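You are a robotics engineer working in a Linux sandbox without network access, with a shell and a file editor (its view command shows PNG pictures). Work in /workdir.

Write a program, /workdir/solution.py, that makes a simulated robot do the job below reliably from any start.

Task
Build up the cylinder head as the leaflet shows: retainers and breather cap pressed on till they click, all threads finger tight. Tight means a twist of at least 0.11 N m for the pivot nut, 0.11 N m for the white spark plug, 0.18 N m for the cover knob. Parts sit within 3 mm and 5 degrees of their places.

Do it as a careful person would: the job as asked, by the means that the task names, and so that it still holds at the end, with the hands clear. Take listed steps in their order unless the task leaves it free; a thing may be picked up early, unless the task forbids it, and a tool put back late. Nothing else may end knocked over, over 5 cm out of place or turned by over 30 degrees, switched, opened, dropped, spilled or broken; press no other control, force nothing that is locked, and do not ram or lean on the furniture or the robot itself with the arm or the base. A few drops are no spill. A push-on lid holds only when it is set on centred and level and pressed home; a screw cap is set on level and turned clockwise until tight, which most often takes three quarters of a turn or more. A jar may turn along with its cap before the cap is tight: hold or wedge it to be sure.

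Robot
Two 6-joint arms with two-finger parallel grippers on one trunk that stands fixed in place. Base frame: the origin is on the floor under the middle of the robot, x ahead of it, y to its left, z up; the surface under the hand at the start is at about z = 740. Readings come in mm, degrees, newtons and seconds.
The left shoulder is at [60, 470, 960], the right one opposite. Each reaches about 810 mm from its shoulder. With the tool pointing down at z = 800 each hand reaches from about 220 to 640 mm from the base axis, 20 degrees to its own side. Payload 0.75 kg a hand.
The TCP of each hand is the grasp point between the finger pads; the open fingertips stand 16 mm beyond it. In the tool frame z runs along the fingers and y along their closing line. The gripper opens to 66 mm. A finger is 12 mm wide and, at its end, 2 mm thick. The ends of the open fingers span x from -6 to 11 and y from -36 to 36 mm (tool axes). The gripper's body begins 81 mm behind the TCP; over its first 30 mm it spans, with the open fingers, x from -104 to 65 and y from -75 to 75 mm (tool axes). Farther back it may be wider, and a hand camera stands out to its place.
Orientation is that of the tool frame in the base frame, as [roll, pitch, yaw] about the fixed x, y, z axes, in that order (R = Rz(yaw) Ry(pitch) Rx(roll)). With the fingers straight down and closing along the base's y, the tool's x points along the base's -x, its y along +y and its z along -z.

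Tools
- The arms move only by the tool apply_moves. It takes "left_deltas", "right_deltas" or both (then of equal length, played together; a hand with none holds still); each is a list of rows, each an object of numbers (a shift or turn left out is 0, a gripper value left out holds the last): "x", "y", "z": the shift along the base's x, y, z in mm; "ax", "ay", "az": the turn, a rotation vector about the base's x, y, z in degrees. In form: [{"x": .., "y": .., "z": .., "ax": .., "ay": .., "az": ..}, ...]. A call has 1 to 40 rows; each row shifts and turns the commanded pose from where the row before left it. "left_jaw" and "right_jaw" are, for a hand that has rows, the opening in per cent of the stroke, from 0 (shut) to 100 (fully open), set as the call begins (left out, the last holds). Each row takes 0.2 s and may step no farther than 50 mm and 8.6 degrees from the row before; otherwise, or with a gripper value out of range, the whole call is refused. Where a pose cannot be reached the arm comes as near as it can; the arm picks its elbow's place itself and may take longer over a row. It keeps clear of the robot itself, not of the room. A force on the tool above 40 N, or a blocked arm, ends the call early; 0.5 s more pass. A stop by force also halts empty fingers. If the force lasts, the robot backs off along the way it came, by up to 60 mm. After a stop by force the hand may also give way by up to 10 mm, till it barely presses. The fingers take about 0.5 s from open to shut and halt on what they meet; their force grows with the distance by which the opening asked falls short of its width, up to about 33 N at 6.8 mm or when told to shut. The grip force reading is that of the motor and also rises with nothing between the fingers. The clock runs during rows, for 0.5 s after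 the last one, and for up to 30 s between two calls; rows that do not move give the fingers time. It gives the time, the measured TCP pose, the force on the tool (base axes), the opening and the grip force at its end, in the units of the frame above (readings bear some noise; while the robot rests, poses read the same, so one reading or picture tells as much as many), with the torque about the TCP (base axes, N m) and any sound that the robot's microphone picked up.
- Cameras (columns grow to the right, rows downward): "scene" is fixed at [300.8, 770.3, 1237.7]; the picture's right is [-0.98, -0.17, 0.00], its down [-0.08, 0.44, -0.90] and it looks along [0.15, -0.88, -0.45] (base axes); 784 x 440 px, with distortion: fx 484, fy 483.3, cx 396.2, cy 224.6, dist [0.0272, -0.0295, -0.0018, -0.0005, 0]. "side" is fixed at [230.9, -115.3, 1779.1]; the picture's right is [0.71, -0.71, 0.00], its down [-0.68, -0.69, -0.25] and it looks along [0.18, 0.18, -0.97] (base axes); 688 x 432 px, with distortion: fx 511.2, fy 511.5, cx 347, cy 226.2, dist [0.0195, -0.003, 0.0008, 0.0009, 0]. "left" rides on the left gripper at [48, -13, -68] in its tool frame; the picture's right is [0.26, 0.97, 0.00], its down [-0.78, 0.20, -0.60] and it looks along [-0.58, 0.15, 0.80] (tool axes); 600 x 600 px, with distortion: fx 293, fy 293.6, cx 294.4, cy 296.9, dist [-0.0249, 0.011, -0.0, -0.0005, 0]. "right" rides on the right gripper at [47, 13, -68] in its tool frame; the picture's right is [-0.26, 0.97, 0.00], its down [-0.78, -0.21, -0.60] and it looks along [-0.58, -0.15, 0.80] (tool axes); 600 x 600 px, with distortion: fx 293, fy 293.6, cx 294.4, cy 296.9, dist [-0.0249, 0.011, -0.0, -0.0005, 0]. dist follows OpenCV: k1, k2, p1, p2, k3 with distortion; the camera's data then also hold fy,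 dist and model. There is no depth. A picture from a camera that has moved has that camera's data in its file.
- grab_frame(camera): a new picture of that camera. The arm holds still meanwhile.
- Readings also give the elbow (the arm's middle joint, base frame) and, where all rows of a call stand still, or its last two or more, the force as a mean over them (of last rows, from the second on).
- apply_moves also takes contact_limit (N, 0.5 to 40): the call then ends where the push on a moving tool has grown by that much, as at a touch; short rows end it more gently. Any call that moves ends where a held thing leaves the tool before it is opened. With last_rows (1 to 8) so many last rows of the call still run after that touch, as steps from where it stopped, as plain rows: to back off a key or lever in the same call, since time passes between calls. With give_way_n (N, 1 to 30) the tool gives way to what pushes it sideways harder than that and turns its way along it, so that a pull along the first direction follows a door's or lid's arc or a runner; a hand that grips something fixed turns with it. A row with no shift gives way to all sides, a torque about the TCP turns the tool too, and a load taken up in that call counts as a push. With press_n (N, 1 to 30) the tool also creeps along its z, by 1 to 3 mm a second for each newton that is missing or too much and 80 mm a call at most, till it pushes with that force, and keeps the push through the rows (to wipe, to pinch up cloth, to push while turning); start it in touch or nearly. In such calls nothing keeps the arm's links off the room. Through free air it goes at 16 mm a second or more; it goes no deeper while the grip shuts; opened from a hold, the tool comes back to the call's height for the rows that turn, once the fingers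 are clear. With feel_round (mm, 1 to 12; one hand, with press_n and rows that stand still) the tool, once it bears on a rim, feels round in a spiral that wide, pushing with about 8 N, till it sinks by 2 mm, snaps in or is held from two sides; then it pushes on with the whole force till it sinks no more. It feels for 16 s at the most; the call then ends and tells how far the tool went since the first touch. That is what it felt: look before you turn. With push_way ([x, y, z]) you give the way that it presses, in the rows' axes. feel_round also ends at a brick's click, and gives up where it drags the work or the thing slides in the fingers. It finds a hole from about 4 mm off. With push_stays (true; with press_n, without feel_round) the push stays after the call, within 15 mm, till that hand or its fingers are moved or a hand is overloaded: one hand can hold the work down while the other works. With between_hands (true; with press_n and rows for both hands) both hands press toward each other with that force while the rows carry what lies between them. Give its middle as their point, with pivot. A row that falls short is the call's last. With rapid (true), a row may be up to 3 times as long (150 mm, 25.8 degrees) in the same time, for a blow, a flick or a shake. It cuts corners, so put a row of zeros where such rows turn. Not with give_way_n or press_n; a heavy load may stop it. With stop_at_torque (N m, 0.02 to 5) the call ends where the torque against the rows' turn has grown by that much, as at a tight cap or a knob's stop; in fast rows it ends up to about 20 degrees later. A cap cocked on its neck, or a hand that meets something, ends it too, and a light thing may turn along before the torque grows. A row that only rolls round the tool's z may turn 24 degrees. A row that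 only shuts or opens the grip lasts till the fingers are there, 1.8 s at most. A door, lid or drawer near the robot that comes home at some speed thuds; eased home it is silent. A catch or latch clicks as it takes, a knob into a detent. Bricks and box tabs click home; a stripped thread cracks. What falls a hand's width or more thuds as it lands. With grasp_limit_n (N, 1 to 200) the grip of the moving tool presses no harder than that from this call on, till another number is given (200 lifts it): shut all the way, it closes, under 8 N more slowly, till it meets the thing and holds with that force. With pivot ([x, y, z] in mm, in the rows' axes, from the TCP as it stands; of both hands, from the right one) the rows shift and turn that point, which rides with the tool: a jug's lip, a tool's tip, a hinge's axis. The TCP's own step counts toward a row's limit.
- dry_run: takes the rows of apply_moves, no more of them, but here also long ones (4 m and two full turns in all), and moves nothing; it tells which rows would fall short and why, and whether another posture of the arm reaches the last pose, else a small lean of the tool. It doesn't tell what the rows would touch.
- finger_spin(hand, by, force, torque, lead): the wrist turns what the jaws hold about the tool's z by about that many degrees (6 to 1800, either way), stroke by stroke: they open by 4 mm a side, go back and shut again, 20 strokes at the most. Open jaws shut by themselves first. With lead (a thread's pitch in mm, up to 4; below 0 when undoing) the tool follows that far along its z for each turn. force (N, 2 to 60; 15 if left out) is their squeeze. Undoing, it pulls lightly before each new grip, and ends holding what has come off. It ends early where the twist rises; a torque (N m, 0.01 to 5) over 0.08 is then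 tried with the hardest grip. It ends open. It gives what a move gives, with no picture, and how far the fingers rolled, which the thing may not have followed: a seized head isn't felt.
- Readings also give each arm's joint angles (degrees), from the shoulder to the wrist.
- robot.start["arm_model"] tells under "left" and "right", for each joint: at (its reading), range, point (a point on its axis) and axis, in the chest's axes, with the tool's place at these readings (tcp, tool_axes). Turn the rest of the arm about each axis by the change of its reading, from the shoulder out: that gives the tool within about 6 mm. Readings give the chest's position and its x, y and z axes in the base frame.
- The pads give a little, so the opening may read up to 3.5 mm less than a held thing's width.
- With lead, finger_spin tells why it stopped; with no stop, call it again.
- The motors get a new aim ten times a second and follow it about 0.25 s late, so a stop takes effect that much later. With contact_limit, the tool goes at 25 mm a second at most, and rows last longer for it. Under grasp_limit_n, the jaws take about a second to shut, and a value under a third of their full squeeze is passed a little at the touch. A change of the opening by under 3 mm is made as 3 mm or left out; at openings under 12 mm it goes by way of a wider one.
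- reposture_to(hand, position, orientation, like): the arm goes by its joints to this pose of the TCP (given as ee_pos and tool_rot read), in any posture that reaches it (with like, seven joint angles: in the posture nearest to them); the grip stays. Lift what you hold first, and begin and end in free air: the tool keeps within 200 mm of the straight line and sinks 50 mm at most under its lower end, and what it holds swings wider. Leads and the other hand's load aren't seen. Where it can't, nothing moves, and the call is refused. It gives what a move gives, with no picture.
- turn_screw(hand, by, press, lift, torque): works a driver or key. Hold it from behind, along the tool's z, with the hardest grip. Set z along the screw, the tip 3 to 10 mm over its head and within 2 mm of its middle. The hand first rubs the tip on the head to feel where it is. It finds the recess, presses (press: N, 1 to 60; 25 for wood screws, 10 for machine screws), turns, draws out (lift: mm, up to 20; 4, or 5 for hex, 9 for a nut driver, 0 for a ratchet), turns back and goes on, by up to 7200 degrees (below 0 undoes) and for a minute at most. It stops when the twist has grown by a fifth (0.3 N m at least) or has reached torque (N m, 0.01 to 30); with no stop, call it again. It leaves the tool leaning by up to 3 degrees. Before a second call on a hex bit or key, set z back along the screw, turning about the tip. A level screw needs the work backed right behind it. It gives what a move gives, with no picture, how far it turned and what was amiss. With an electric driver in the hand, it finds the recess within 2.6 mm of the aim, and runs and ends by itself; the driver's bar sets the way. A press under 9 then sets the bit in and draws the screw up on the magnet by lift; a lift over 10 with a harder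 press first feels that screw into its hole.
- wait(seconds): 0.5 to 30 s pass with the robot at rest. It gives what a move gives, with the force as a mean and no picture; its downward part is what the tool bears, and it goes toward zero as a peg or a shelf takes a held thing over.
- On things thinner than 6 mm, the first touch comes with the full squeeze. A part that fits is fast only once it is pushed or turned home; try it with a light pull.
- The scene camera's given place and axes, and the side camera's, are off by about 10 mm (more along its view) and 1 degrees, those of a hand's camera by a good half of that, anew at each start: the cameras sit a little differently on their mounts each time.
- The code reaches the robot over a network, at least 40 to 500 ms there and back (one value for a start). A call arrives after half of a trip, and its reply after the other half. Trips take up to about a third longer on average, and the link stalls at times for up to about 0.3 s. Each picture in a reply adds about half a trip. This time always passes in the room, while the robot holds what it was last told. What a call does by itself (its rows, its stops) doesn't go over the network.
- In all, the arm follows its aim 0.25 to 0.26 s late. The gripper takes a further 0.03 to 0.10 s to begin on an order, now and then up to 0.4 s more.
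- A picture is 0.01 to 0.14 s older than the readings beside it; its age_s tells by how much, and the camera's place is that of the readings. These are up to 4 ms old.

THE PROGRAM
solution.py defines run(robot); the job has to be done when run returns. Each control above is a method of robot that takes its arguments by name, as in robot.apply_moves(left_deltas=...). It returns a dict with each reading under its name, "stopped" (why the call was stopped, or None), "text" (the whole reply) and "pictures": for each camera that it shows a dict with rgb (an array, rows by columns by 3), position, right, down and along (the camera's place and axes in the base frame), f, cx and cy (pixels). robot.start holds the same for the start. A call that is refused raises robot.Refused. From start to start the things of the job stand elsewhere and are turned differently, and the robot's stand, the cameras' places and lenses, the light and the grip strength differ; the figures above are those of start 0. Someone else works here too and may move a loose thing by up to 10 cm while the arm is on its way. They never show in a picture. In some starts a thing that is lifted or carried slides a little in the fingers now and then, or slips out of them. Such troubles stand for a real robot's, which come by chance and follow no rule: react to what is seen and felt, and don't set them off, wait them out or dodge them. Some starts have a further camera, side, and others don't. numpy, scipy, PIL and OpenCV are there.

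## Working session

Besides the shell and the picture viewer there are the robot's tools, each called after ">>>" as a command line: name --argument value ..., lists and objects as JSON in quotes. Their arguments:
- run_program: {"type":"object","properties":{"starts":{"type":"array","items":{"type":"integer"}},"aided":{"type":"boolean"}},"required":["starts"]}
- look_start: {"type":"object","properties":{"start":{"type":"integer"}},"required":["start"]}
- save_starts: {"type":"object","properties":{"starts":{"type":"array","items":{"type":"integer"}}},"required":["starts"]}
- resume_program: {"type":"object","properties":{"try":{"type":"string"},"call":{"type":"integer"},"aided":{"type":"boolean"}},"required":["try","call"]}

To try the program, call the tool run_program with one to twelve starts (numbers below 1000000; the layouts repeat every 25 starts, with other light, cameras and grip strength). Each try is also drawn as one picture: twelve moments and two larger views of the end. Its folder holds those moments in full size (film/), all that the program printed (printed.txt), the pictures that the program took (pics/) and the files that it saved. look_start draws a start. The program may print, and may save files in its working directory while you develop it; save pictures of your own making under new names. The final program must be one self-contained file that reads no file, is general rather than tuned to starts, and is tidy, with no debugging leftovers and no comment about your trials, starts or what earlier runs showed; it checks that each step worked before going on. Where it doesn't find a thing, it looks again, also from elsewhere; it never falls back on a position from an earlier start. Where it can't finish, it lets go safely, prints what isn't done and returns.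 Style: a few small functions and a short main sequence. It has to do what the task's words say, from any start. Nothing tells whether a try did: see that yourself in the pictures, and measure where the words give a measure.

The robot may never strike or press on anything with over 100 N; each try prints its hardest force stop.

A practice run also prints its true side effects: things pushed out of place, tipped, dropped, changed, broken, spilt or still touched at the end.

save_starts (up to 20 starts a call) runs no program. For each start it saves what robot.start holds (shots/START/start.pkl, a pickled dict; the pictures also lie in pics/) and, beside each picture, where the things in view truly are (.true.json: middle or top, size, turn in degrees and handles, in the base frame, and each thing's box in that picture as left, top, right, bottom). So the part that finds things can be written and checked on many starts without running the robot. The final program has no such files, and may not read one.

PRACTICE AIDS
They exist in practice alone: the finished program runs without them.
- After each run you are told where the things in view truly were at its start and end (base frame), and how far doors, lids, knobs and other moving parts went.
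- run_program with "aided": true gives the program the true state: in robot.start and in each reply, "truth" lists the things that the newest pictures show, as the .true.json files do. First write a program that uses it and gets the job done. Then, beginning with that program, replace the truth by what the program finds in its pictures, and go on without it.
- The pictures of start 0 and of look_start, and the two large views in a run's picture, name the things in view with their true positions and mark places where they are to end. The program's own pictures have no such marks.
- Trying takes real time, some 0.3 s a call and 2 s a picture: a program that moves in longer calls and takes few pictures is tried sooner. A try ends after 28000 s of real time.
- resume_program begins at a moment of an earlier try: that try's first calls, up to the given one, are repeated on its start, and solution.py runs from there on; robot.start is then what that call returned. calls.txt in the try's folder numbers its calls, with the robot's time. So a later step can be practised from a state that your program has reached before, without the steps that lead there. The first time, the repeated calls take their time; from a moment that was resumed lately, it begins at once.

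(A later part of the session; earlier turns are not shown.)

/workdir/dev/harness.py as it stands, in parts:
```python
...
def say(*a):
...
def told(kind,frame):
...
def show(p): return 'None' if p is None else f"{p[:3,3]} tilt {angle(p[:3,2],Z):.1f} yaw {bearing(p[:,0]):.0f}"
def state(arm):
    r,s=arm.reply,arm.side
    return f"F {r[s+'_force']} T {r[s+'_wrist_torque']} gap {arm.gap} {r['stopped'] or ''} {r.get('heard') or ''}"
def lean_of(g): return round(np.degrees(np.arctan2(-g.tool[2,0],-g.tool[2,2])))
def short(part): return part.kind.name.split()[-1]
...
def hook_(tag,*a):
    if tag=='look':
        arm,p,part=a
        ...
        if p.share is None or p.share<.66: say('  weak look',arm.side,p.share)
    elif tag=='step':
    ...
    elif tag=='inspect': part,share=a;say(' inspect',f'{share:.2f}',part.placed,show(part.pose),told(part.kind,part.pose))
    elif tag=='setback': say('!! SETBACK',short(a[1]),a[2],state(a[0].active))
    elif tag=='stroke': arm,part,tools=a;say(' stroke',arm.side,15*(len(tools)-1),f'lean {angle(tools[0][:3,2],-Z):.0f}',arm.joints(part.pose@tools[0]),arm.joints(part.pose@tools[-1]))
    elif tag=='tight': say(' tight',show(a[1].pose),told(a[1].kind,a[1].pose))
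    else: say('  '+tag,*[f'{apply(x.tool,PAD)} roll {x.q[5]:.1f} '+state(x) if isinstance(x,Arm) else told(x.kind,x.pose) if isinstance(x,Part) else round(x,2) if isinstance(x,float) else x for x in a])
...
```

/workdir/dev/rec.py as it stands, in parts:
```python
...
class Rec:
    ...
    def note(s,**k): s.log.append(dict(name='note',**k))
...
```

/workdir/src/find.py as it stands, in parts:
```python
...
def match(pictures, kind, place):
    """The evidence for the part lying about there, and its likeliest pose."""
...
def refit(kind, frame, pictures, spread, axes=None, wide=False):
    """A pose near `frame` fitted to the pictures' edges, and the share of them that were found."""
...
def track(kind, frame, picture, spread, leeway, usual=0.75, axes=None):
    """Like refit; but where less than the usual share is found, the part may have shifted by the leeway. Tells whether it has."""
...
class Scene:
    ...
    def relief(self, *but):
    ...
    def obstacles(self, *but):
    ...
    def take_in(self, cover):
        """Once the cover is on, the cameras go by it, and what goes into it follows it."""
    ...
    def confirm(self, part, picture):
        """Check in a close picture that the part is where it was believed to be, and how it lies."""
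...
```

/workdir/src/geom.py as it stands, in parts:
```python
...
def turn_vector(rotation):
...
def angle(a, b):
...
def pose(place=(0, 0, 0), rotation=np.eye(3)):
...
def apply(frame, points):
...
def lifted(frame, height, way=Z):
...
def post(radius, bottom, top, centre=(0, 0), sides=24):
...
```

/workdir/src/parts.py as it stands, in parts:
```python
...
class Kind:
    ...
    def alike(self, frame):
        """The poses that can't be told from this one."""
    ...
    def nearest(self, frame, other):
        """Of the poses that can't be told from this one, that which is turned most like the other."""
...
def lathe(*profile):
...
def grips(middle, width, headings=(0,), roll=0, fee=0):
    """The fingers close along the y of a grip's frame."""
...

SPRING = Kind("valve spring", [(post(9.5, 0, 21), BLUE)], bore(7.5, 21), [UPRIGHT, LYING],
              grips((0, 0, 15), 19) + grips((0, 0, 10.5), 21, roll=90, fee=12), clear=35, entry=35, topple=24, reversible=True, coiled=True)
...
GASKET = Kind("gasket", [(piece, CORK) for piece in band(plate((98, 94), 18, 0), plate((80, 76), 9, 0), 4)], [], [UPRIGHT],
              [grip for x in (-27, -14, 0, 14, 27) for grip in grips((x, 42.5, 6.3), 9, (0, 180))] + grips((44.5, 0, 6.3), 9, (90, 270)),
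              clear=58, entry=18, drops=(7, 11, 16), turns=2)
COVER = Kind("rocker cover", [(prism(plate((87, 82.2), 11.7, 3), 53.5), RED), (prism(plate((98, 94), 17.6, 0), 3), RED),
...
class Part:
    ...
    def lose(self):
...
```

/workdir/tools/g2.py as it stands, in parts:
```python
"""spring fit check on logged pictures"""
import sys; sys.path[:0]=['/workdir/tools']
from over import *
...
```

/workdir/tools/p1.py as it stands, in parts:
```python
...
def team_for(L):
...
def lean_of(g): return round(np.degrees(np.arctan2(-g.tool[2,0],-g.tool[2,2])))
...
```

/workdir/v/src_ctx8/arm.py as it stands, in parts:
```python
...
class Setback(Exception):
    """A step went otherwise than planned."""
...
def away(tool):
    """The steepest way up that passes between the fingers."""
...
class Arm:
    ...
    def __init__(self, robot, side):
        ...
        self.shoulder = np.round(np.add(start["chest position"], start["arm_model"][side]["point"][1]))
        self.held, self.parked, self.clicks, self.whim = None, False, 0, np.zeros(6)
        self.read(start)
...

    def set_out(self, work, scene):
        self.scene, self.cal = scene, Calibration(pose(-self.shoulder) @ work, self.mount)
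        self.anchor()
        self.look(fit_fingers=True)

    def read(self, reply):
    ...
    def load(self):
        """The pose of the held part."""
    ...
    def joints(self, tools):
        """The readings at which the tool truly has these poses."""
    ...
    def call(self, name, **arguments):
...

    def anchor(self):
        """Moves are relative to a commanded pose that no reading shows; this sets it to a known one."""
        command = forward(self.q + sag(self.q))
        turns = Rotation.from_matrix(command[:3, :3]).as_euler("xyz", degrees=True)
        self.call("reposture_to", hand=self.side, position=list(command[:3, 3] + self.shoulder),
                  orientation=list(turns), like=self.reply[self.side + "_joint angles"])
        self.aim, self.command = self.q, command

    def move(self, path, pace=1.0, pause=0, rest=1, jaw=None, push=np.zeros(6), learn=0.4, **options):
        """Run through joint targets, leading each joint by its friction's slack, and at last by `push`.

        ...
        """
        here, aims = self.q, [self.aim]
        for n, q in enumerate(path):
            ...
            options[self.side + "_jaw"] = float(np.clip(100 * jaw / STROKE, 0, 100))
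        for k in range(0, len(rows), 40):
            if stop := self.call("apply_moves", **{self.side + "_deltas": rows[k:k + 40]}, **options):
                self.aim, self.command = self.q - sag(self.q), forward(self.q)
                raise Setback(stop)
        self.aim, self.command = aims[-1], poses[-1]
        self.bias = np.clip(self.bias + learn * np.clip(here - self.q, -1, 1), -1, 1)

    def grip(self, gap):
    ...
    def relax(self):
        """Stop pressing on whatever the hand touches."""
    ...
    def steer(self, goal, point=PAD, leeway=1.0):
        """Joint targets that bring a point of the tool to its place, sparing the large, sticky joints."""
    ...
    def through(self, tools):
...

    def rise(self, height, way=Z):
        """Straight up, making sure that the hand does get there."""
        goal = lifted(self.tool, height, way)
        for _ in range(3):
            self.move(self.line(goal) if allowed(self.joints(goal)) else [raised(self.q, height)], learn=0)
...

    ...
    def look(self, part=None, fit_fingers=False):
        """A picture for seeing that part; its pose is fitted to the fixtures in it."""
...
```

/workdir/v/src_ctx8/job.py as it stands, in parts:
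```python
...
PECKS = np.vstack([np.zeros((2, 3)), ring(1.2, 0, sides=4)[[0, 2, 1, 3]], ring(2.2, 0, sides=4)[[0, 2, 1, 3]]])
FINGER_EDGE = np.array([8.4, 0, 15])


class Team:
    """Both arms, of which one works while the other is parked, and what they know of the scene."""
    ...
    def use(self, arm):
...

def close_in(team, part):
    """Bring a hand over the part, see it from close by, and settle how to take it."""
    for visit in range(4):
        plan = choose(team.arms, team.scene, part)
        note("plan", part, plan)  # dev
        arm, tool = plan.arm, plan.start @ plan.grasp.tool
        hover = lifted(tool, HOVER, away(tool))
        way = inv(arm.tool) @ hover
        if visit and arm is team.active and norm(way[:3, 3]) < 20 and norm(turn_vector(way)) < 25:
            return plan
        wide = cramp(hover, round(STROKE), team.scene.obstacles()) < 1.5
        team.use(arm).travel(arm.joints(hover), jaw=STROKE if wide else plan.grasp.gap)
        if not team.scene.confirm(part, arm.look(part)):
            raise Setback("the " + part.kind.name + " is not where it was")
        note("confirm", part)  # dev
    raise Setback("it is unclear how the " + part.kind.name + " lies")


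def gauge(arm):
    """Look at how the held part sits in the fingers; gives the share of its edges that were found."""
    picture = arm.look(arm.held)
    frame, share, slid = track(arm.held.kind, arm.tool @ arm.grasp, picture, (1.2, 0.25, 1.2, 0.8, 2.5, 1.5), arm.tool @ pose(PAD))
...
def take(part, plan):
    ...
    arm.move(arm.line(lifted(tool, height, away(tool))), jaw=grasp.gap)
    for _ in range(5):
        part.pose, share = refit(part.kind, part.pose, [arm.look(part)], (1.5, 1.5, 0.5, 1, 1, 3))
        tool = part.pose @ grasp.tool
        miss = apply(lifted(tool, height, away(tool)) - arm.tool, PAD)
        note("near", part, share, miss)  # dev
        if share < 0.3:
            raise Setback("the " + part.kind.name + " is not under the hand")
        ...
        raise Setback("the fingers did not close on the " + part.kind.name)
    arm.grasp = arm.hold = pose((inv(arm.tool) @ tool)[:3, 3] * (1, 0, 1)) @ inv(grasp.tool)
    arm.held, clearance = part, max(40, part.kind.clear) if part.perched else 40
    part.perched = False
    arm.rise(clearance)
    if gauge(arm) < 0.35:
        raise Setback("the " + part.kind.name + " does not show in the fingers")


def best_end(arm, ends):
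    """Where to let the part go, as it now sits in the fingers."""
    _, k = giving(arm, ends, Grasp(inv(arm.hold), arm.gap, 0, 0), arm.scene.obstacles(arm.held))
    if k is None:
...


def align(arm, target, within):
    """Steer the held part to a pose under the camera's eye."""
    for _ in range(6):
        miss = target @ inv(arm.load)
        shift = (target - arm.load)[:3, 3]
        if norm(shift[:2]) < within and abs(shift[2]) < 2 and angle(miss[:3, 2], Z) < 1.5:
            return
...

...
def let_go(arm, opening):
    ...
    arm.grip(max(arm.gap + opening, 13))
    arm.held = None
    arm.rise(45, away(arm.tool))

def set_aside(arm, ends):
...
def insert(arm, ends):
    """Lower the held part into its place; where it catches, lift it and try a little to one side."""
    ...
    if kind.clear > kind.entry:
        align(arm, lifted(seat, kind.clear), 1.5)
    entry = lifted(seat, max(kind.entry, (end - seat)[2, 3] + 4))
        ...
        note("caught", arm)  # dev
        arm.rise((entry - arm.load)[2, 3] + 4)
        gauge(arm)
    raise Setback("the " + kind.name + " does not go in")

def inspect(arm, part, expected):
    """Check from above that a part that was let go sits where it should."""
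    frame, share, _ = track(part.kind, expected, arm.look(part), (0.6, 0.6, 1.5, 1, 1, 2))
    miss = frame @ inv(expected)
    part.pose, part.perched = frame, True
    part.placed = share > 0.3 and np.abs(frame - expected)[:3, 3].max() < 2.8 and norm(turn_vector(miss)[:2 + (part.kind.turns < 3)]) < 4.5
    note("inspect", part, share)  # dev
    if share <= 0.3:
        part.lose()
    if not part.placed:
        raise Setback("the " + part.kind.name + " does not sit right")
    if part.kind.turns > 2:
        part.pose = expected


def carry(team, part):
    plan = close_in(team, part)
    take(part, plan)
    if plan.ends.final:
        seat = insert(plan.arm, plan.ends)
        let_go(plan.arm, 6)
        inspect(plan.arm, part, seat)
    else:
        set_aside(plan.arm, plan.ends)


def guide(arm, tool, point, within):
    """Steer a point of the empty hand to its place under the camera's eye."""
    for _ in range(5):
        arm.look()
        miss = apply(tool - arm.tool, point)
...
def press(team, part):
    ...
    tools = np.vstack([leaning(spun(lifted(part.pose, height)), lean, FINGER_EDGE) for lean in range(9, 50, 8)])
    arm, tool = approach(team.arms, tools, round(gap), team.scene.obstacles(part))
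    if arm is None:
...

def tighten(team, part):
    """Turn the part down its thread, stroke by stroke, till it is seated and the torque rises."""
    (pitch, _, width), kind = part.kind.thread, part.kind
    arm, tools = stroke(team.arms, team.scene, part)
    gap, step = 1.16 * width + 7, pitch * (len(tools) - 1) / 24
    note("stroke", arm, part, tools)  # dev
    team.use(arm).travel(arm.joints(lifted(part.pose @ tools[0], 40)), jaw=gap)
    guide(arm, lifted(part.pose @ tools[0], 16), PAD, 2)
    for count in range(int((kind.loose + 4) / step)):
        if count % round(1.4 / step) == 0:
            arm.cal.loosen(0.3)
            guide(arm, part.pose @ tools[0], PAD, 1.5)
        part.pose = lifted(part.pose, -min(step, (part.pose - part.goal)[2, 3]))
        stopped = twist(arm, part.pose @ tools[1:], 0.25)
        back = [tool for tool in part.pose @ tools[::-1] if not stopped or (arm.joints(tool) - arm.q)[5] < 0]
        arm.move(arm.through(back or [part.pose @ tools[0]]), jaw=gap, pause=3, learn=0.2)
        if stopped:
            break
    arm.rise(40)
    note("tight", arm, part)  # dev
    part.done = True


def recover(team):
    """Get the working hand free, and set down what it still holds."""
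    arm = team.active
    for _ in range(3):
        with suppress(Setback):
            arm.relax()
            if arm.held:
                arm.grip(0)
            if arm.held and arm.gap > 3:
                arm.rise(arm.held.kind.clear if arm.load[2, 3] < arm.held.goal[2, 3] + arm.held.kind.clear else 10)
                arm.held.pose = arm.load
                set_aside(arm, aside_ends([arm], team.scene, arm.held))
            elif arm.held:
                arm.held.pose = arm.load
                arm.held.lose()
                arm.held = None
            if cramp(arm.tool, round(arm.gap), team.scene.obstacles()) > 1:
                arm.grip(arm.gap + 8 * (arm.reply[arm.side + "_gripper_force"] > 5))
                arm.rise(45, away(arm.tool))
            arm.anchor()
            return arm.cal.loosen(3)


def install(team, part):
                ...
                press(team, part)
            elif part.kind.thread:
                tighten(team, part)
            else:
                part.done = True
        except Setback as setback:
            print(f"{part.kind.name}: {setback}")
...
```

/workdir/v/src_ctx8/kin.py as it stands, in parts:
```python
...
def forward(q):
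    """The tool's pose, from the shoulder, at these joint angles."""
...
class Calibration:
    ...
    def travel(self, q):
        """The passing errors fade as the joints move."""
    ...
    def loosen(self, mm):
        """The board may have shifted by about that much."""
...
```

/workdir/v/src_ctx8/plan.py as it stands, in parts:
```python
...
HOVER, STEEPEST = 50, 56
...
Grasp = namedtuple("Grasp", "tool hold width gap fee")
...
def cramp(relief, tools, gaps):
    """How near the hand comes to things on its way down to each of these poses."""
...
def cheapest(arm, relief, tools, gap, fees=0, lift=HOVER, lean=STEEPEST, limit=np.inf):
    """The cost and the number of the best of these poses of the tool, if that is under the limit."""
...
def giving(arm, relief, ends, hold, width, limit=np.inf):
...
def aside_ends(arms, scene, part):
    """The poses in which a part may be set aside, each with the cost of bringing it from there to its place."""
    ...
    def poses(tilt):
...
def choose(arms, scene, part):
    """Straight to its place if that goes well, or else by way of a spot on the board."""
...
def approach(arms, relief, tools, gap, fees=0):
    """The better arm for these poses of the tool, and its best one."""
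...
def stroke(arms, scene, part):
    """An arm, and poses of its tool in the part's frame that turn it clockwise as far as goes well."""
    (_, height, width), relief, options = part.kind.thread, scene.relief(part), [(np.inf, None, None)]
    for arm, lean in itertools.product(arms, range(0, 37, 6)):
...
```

```bash
cd /workdir; cat > tools/ed.py <<'E'
def sub(f,a,b,n=1):
    f=f if '/' in f else f'/workdir/src/{f}.py'
    s=open(f).read();assert s.count(a)>=1,(f,a);open(f,'w').write(s.replace(a,b) if n==0 else s.replace(a,b,n))
def redef(f,name,text):
    """replace a top-level def or a method by name"""
    import re
    f=f if '/' in f else f'/workdir/src/{f}.py'
    L=open(f).read().split('\n');i=next(k for k,l in enumerate(L) if re.match(rf'\s*(def|class) {name}\b',l));ind=len(L[i])-len(L[i].lstrip())
    j=next((k for k in range(i+1,len(L)) if L[k].strip() and len(L[k])-len(L[k].lstrip())<=ind),len(L))
    while not L[j-1].strip(): j-=1
    if not text:
        while j<len(L) and not L[j].strip(): j+=1
    open(f,'w').write('\n'.join(L[:i]+(text.strip('\n').split('\n') if text else [])+L[j:]))
E
python3 - <<'E'
import sys;sys.path.insert(0,'/workdir/tools')
from ed import *
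sub('parts','[(post(9.5, 0, 21), BLUE)]','[(lathe((8.5, 0), (9.5, 1), (9.5, 20), (8.5, 21)), BLUE)]')
sub('arm','''        self.held, self.parked, self.clicks, self.whim = None, False, 0, np.zeros(6)''','''        self.held, self.parked, self.clicks, self.whim = None, False, 0, np.zeros(6)''')
redef('arm','anchor','''
    def anchor(self):
        """Moves are relative to a commanded pose that no reading shows; this sets it to a known one."""
        self.aim, self.command = self.q, forward(self.q + sag(self.q) + self.bias)
        turns = Rotation.from_matrix(self.command[:3, :3]).as_euler("xyz", degrees=True)
        self.call("reposture_to", hand=self.side, position=list(self.command[:3, 3] + self.shoulder),
                  orientation=list(turns), like=self.reply[self.side + "_joint angles"])
''')
sub('arm','here, aims = self.q, [self.aim]','start, here, aims = self.q, self.q, [self.aim]')
sub('arm','''        for k in range(0, len(rows), 40):''','''        if pace > 1:
            options["rapid"] = True
        for k in range(0, len(rows), 40):''')
sub('arm','''                self.aim, self.command = self.q - sag(self.q), forward(self.q)
''','''                self.anchor()
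''')
sub('arm','''        self.bias = np.clip(self.bias + learn * np.clip(here - self.q, -1, 1), -1, 1)''','''        stirred = np.where(np.abs(self.q - start) > 0.05, 1, 0.5)
        self.bias = np.clip(self.bias + learn * stirred * np.clip(here - self.q, -1, 1), -1, 1)''')
sub('arm','''    def rise(self, height, way=Z):
        """Straight up, making sure that the hand does get there."""
        goal = lifted(self.tool, height, way)
''','''    def rise(self, height):
        """Up from the work, making sure that the hand does get there."""
        goal = lifted(self.tool, height, Z if self.held else away(self.tool))
''')
sub('plan','''    (_, height, width), relief,''','''    (_, height, width), relief,''')
redef('job','close_in','''
def close_in(team, part):
    """Bring a hand over the part, see it from close by, and settle how to take it."""
    scene = team.scene
    for _ in range(4):
        plan = choose(team.arms, scene, part)
        note("plan", part, plan)  # dev
        arm, tool = plan.arm, plan.start @ plan.grasp.tool
        hover = lifted(tool, HOVER, away(tool))
        wide = cramp(scene.relief(), hover[None], STROKE)[0] < 2.5
        team.use(arm).travel(arm.joints(hover), jaw=STROKE if wide else plan.grasp.gap)
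        if not scene.confirm(part, arm.look(part)):
            raise Setback("the " + part.kind.name + " is not where it was")
        note("confirm", part)  # dev
        start = part.kind.nearest(part.pose, plan.start)
        now = start @ plan.grasp.tool
        way = inv(tool) @ now
        if norm(way[:3, 3]) < 12 and norm(turn_vector(way)) < 15 and cheapest(arm, scene.relief(), now[None], plan.grasp.gap)[0] < plan.cost + 8:
            return plan._replace(start=start)
    raise Setback("it is unclear how the " + part.kind.name + " lies")
''')
redef('job','gauge','''
def gauge(arm, afresh=False):
    """Look at how the held part sits in the fingers; gives the share of its edges that were found."""
    picture, spread = arm.look(arm.held), GRIP_PLAY * (1 if afresh else 0.4)
    frame, share, slid = track(arm.held.kind, arm.tool @ arm.grasp, picture, spread, 5 * GRIP_PLAY, arm.share, arm.tool @ pose(PAD))
    arm.hold = inv(arm.tool) @ frame
    if afresh or slid:
        arm.grasp, arm.share = arm.hold, share
    note("gauge", arm, share, slid)  # dev
    return share
''')
sub('job','FINGER_EDGE = np.array([8.4, 0, 15])\n','FINGER_EDGE = np.array([8.4, 0, 15])\nGRIP_PLAY = np.array([1.2, 0.25, 1.2, 0.8, 2.5, 1.5])\nTIGHT = 0.2     # N m\n')
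sub('job','''    arm.grasp = arm.hold = pose((inv(arm.tool) @ tool)[:3, 3] * (1, 0, 1)) @ inv(grasp.tool)
    arm.held, clearance = part, max(40, part.kind.clear) if part.perched else 40
''','''    arm.grasp = arm.hold = pose((inv(arm.tool) @ tool)[:3, 3] * (1, 0, 1)) @ inv(grasp.hold)
    arm.held, arm.share, clearance = part, 0.75, max(40, part.kind.clear) if part.perched else 40
''')
sub('job','if gauge(arm) < 0.35:','if gauge(arm, afresh=True) < 0.35:')
sub('job','giving(arm, ends, Grasp(inv(arm.hold), arm.gap, 0, 0), arm.scene.obstacles(arm.held))','giving(arm, arm.scene.relief(arm.held), ends, inv(arm.hold), arm.gap)')
sub('job','''    for _ in range(6):
        miss = target @ inv(arm.load)
        shift = (target - arm.load)[:3, 3]
        if norm(shift[:2]) < within and abs(shift[2]) < 2 and angle(miss[:3, 2], Z) < 1.5:''','''    for patience in np.linspace(1, 1.5, 6):
        miss = target @ inv(arm.load)
        shift = (target - arm.load)[:3, 3]
        if max(norm(shift[:2]) / within, abs(shift[2]) / 2.2, angle(miss[:3, 2], Z) / 1.6) < patience:''')
sub('job','''    arm.held = None
    arm.rise(45, away(arm.tool))''','''    arm.held = None
    arm.rise(45)''')
sub('job','align(arm, lifted(seat, kind.clear), 1.5)','align(arm, lifted(seat, kind.clear), 1.8)')
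sub('job','''        arm.rise((entry - arm.load)[2, 3] + 4)
        gauge(arm)''','''        arm.rise((entry - arm.load)[2, 3] + 4)
        gauge(arm, afresh=True)''')
redef('job','inspect','''
def inspect(arm, part, expected):
    """Check from above that a part that was let go sits where it should."""
    frame, share, _ = track(part.kind, expected, arm.look(part), (0.4, 0.4, 2, 1, 1, 2), (4, 4, 6, 8, 8, 10), 0.7)
    miss = frame @ inv(expected)
    part.pose, part.perched = frame, True
    part.placed = share > 0.3 and np.abs(frame - expected)[:3, 3].max() < 2.8 and norm(turn_vector(miss)[:2 + (part.kind.turns < 3)]) < 4.5
    note("inspect", part, share)  # dev
    if share <= 0.3:
        part.lose()
    if not part.placed:
        raise Setback("the " + part.kind.name + " does not sit right")
    if part.kind.turns > 2:
        part.pose = expected
''')
redef('job','carry','''
def carry(team, part):
    plan = close_in(team, part)
    arm = plan.arm
    take(part, plan)
    if not plan.ends.final:
        return set_aside(arm, plan.ends)
    clicks = arm.clicks
    seat = insert(arm, plan.ends)
    let_go(arm, 6)
    inspect(arm, part, seat)
    part.done = not part.kind.thread and (not part.kind.click or arm.clicks > clicks)
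    if part.kind is COVER:
        team.scene.take_in(part)
''')
sub('job','approach(team.arms, tools, round(gap), team.scene.obstacles(part))','approach(team.arms, team.scene.relief(part), tools, gap)')
sub('job','''    for _ in range(5):
        arm.look()
        miss = apply(tool - arm.tool, point)
        if norm(miss[:2]) < within and abs(miss[2]) < 1.5:
            return
        arm.move([arm.steer(tool, point, 1.5)])''','''    for patience in np.linspace(1, 1.5, 5):
        arm.look()
        miss = apply(tool - arm.tool, point)
        if max(norm(miss[:2]) / within, abs(miss[2]) / 2) < patience:
            return
        arm.move([arm.steer(tool, point, 1.5)])''')
redef('job','twist','''
def twist(arm, tools, gap, pace):
    """One stroke with the fingers shut and back with them open; tells in which of its steps the torque stopped it."""
    path, stop = arm.through(tools), None
    try:
        arm.move(path[1:], pace, pause=3, rest=0, jaw=0, learn=0, stop_at_torque=TIGHT)
    except Setback as setback:
        if "torque" not in str(setback):
            raise
        stop = np.abs(path - arm.q).sum(1).argmin()
    note("twist", arm, stop)  # dev
    arm.move(path[stop::-1], 2.5, pause=3, jaw=gap, learn=0.2)
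    return stop
''')
redef('job','tighten','''
def tighten(team, part):
    """Turn the part down its thread, stroke by stroke, till the torque stops two strokes running."""
    (pitch, _, width), kind = part.kind.thread, part.kind
    arm, tools = stroke(team.arms, team.scene, part)
    gap, step, stop = 1.16 * width + 7, pitch * (len(tools) - 1) / 24, None
    note("stroke", arm, part, tools)  # dev
    team.use(arm).travel(arm.joints(lifted(part.pose @ tools[0], 40)), jaw=gap)
    guide(arm, lifted(part.pose @ tools[0], 16), PAD, 2)
    guide(arm, part.pose @ tools[0], PAD, 1.6)
    for _ in range(int((kind.loose + 3) / step) + 2):
        snug = stop is not None
        part.pose = lifted(part.pose, -min(step, (part.pose - part.goal)[2, 3]))
        stop = twist(arm, part.pose @ tools, gap, 1 if snug else 2.5)
        if snug and stop is not None and stop < 6:
            break
        arm.cal.loosen(0.3)
        arm.look()
    arm.move(arm.through(part.pose @ tools[1:4]), pause=3, jaw=0, learn=0)    # a stop springs back a little
    note("snug", arm, part)  # dev
    arm.grip(gap)
    arm.rise(40)
    frame, share = refit(kind, kind.alike(part.pose)[0], [arm.look(part)], (0.3, 0.3, 2.5, 0.5, 0.5, 20))
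    part.done = abs((frame - part.goal)[2, 3]) < 2.5
    note("tight", arm, part, frame, share)  # dev
    if not part.done:
        part.pose, part.placed = frame, False
        raise Setback("the " + kind.name + " does not run down its thread")
''')
redef('job','recover','''
def recover(team):
    """Get the working hand free, and set down what it still holds."""
    arm = team.active
    for _ in range(3):
        with suppress(Setback):
            arm.relax()
            if arm.held:
                arm.grip(0)
            if arm.held and arm.gap > 3:
                arm.rise(arm.held.kind.clear if arm.load[2, 3] < arm.held.goal[2, 3] + arm.held.kind.clear else 10)
                arm.held.pose = arm.load
                set_aside(arm, aside_ends([arm], team.scene, arm.held))
            elif arm.held:
                arm.held.pose = arm.load
                arm.held.lose()
                arm.held = None
            if arm.reply[arm.side + "_gripper_force"] > 5:
                arm.grip(arm.gap + 8)
            arm.anchor()
            return arm.cal.loosen(3)
''')
sub('job','''            elif part.kind.thread:
                tighten(team, part)
            else:
                part.done = True
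''','''            else:
                tighten(team, part)
''')
sub('/workdir/dev/harness.py',"say(' tight',show(a[1].pose),told(a[1].kind,a[1].pose))","say(' tight',show(a[2]),f'{a[3]:.2f}',a[1].done,told(a[1].kind,a[2]))")
sub('/workdir/dev/harness.py',"{r['stopped'] or ''} {r.get('heard') or ''}","{(r['stopped'] or '')[:90]} {(r.get('heard') or '')[:40]}")
sub('/workdir/dev/harness.py',"say('!! SETBACK',short(a[1]),a[2],","say('!! SETBACK',short(a[1]),str(a[2])[:110],")
E
sed -n '/^def twist/,/^def recover/p' src/job.py; grep -n "heard" runs/022_start26/printed.txt | head -3; python3 - <<'E'
import pickle
L=pickle.load(open('/workdir/runs/022_start26/log.pkl','rb'))
print({str(e['reply'].get('heard'))[:150] for e in L if e['name']!='note'})
print([ (e['reply']['right_finger_gap'],e['reply']['right_gripper_force']) for e in L if e['name']=='apply_moves'][::6])
E
```

```text
def twist(arm, tools, gap, pace):
    """One stroke with the fingers shut and back with them open; tells in which of its steps the torque stopped it."""
    path, stop = arm.through(tools), None
    try:
        arm.move(path[1:], pace, pause=3, rest=0, jaw=0, learn=0, stop_at_torque=TIGHT)
    except Setback as setback:
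        if "torque" not in str(setback):
            raise
        stop = np.abs(path - arm.q).sum(1).argmin()
    note("twist", arm, stop)  # dev
    arm.move(path[stop::-1], 2.5, pause=3, jaw=gap, learn=0.2)
    return stop


def tighten(team, part):
    """Turn the part down its thread, stroke by stroke, till the torque stops two strokes running."""
    (pitch, _, width), kind = part.kind.thread, part.kind
    arm, tools = stroke(team.arms, team.scene, part)
    gap, step, stop = 1.16 * width + 7, pitch * (len(tools) - 1) / 24, None
    note("stroke", arm, part, tools)  # dev
    team.use(arm).travel(arm.joints(lifted(part.pose @ tools[0], 40)), jaw=gap)
    guide(arm, lifted(part.pose @ tools[0], 16), PAD, 2)
    guide(arm, part.pose @ tools[0], PAD, 1.6)
    for _ in range(int((kind.loose + 3) / step) + 2):
        snug = stop is not None
        part.pose = lifted(part.pose, -min(step, (part.pose - part.goal)[2, 3]))
        stop = twist(arm, part.pose @ tools, gap, 1 if snug else 2.5)
        if snug and stop is not None and stop < 6:
            break
        arm.cal.loosen(0.3)
        arm.look()
    arm.move(arm.through(part.pose @ tools[1:4]), pause=3, jaw=0, learn=0)    # a stop springs back a little
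    note("snug", arm, part)  # dev
    arm.grip(gap)
    arm.rise(40)
    frame, share = refit(kind, kind.alike(part.pose)[0], [arm.look(part)], (0.3, 0.3, 2.5, 0.5, 0.5, 20))
    part.done = abs((frame - part.goal)[2, 3]) < 2.5
    note("tight", arm, part, frame, share)  # dev
    if not part.done:
        part.pose, part.placed = frame, False
        raise Setback("the " + kind.name + " does not run down its thread")


def recover(team):
{'pop', 'None', 'snap'}
[(66.1, 0.1), (66.1, 0.1), (24.1, 0.0), (11.0, 26.0), (11.0, 27.0), (24.4, 0.1), (11.3, 26.7), (11.3, 27.3), (11.3, 27.0), (11.0, 26.7), (31.0, 0.1), (19.7, 26.7), (31.9, 0.1), (19.7, 26.8), (31.0, 0.0), (21.2, 0.1), (66.1, 0.1), (20.6, 0.1), (7.8, 26.8), (7.8, 26.4), (13.9, 0.0), (35.4, 27.4), (35.4, 27.1), (41.2, 0.1), (38.0, 0.1), (25.8, 26.8), (25.8, 26.7), (36.8, 0.1), (25.5, 27.2), (37.4, 0.1), (25.5, 27.1), (37.7, 0.0), (37.7, 0.0), (25.8, 26.4), (36.8, 0.1), (37.7, 0.1), (65.8, 0.1), (66.1, 0.2), (16.5, 26.9), (22.6, 0.0), (16.8, 27.2), (16.5, 26.9), (16.5, 26.9), (0.0, 21.1), (0.0, 21.6)]
```

```bash
cd /workdir; python3 - <<'E'
import pickle
for s in (26,36,46):
  L=[e for e in pickle.load(open(f'/workdir/runs/022_start{s}/log.pkl','rb')) if e['name']!='note']
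  for n,e in enumerate(L):
    if e['reply'].get('heard'): print(s,n+1,e['reply']['heard'],e['reply']['right_force'],[l for l in e['reply']['text'].split('\n') if 'heard' in l])
import sys;sys.path.insert(0,'/workdir/tools')
from ed import *
sub('job','''        part.pose, part.placed = frame, False
''','''        part.pose, part.placed = frame, stop is not None or (frame - part.goal)[2, 3] < 0.7 * kind.loose
''')
sub('job','kind.alike(part.pose)[0], [arm.look(part)]','part.pose, [arm.look(part)]')
E
cat > dev/config.py <<'E'
S=int(os.getcwd().split('start')[-1].split('_')[0])
ONLY={26:[0,2,4,6,8],34:[0,2,4,6,8],36:[1,3,5,7,9],38:[1,3,5,7,9],42:[0,2,4,6,8],30:[10,11,12,13,14]}.get(S)
GO_ON=True
E
python3 -c "
import sys;sys.path[:0]=['dev']
import harness"; python3 tools/p1.py 1 9 11 13 17 5
```

```text
26 394 snap [1.7, 4.0, 7.1] ['heard: snap']
26 409 pop [0.1, 0.0, -5.4] ['heard: pop']
26 451 snap [3.1, 1.0, 22.6] ['heard: snap']
1 [ 455. -150.] spr:r7/9 spr:r7/9 ret:l22/45 p9 ret:r8/9 p9 rod:r11/27 rod:r15/36 arm:r13/27 arm: !!no hand can take the rocker arm nut:l19/45 sr240/0 nut:l26/0(-110,145,0)>r6/0 sr240/0 plu:r27/-72 sr240/0 gas:r27/-9d16 cov:r7/0 kno:r14/27 sr240/0 cap:r26/72 p9 11s
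9 [455. -50.] spr:l15/18 spr:r7/9 ret:r8/9 p17 ret:l14/27 p9 rod:l16/36 rod:l19/45 arm:l17/36 arm:l29/9(-150,103,0)>r8/9 nut:l12/27 sr120/18 nut:l14/36 sr120/6 plu:r28/-45 sr240/0 gas:r30/18d16 cov:r10/18 kno:r17/-45 sr120/18 cap:r30/-81 p25 8s
11 [ 405. -200.] spr:r7/0 spr:r8/0 ret:r7/0 p9 ret:r8/0 p9 rod:r7/9 rod:r9/18 arm:r16/0~10 arm:r8/0 nut:r8/18 sr240/0 nut:r24/-45 sr240/0 plu:r26/-72 sr240/0 gas:r28/-9d16 cov:r9/0 kno:r22/-72 sr240/0 cap:r22/-45 p9 25s
13 [455.  50.] spr:l7/9 spr:l8/9 ret:l7/0 p9 ret:l11/9 p17 rod:l9/18 rod:l11/18 arm:l8/9 arm:l11/18 nut:l8/9 sl120/6 nut:l9/18 sl120/18 plu:r41/108(-131,-289,95)>r22/-54 sl240/0 gas:l36/18~10d16 cov:r28/-54~14 kno:l59/-117~10(10,237,82)>l17/45 sl120/18 cap:r36/54 p25 54s
17 [405. 100.] spr:l7/0 spr:l37/90(75,344,90)>l19/45 ret:l6/0 p9 ret:l8/0 p9 rod:l6/0 rod:l6/0 arm:l8/0 arm:l11/9 nut:l6/0 sl240/0 nut:l6/0 sl240/0 plu:r54/117(21,-291,95)>r23/-63 sl240/0 gas:l30/18d16 cov:r25/0(-140,-65,0)>l7/0 kno:r21/-63 sl240/0 cap:r51/-63~10 p9 43s
5 [ 455. -150.] spr:r7/0 spr:r7/9 ret:r6/0 p9 ret:r8/18 p9 rod:r11/27 rod:r15/36 arm:l45/9~10(-92,175,0)>r8/9 arm:r15/0 nut:l20/45 sr240/0 nut:r24/45 sr240/0 plu:r26/81 sr240/0 gas:r27/-9d16 cov:r6/0 kno:r53/-108(49,-262,82)>r18/-54 sr240/0 cap:r85/-54~20(24,-275,90)>r25/72 p9 25s
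```

```bash
cd /workdir; python3 - <<'E'
import sys;sys.path.insert(0,'/workdir/tools')
from ed import *
sub('parts','''              [grip for x in (-27, -14, 0, 14, 27) for grip in grips((x, 42.5, 6.3), 9, (0, 180))] + grips((44.5, 0, 6.3), 9, (90, 270)),
              clear=58, entry=18, drops=(7, 11, 16), turns=2)''','''              [grip for x, y, heading in ((-40.5, 38.5, 45), (-27, 42.5, 0), (0, 42.5, 0), (27, 42.5, 0), (40.5, 38.5, -45), (44.5, 0, 90))
               for grip in grips((x, y, 6.3), 9, (heading, heading + 180))], clear=58, entry=18, drops=(7, 9, 12, 16), turns=2)''')
E
cat > tools/p4.py <<'E'
import sys; sys.path[:0]=['/workdir/tools']
from p1 import *
for L in map(int,sys.argv[1:]):
    arms,S,H=team_for(L)
    for p in S.parts[:11]: p.pose=p.goal
    part=S.parts[11];t=time.time();plan=choose(arms,S,part);c,j=giving(plan.arm,S.relief(part),plan.ends,plan.grasp.hold,plan.grasp.width);end=plan.ends.poses[j]
    print(L,H[:2],plan.arm.side,round(plan.cost),lean_of(plan.grasp),plan.ends.final,'drop',end[2,3]-98,apply(end@plan.grasp.hold,PAD),round(time.time()-t))
E
python3 tools/p4.py 0 1 2 3 4 5 6 7 9 11 13 17
```

```text
0 [505.   0.] right 34 18 True drop 12.0 [ -9.68 -42.5  118.39] 17
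1 [ 455. -150.] right 13 -9 True drop 7.0 [-22.26 -38.74 113.47] 1
2 [ 455. -200.] right 12 -9 True drop 7.0 [-22.26 -38.74 113.47] 1
3 [405. 100.] left 14 -9 True drop 7.0 [-22.74  38.26 113.47] 1
4 [ 505. -150.] right 13 -9 True drop 7.0 [-22.26 -38.74 113.47] 1
5 [ 455. -150.] right 13 -9 True drop 7.0 [-22.26 -38.74 113.47] 0
6 [ 455. -150.] right 13 -9 True drop 7.0 [-22.26 -38.74 113.47] 0
7 [ 455. -100.] right 13 -9 True drop 7.0 [-22.26 -38.74 113.47] 0
9 [455. -50.] right 13 -9 True drop 7.0 [-22.26 -38.74 113.47] 0
11 [ 405. -200.] right 13 -9 True drop 7.0 [-22.26 -38.74 113.47] 0
13 [455.  50.] left 28 36 True drop 9.0 [-23.41 -37.59 115.08] 4
17 [405. 100.] left 14 -9 True drop 7.0 [-22.74  38.26 113.47] 0
```

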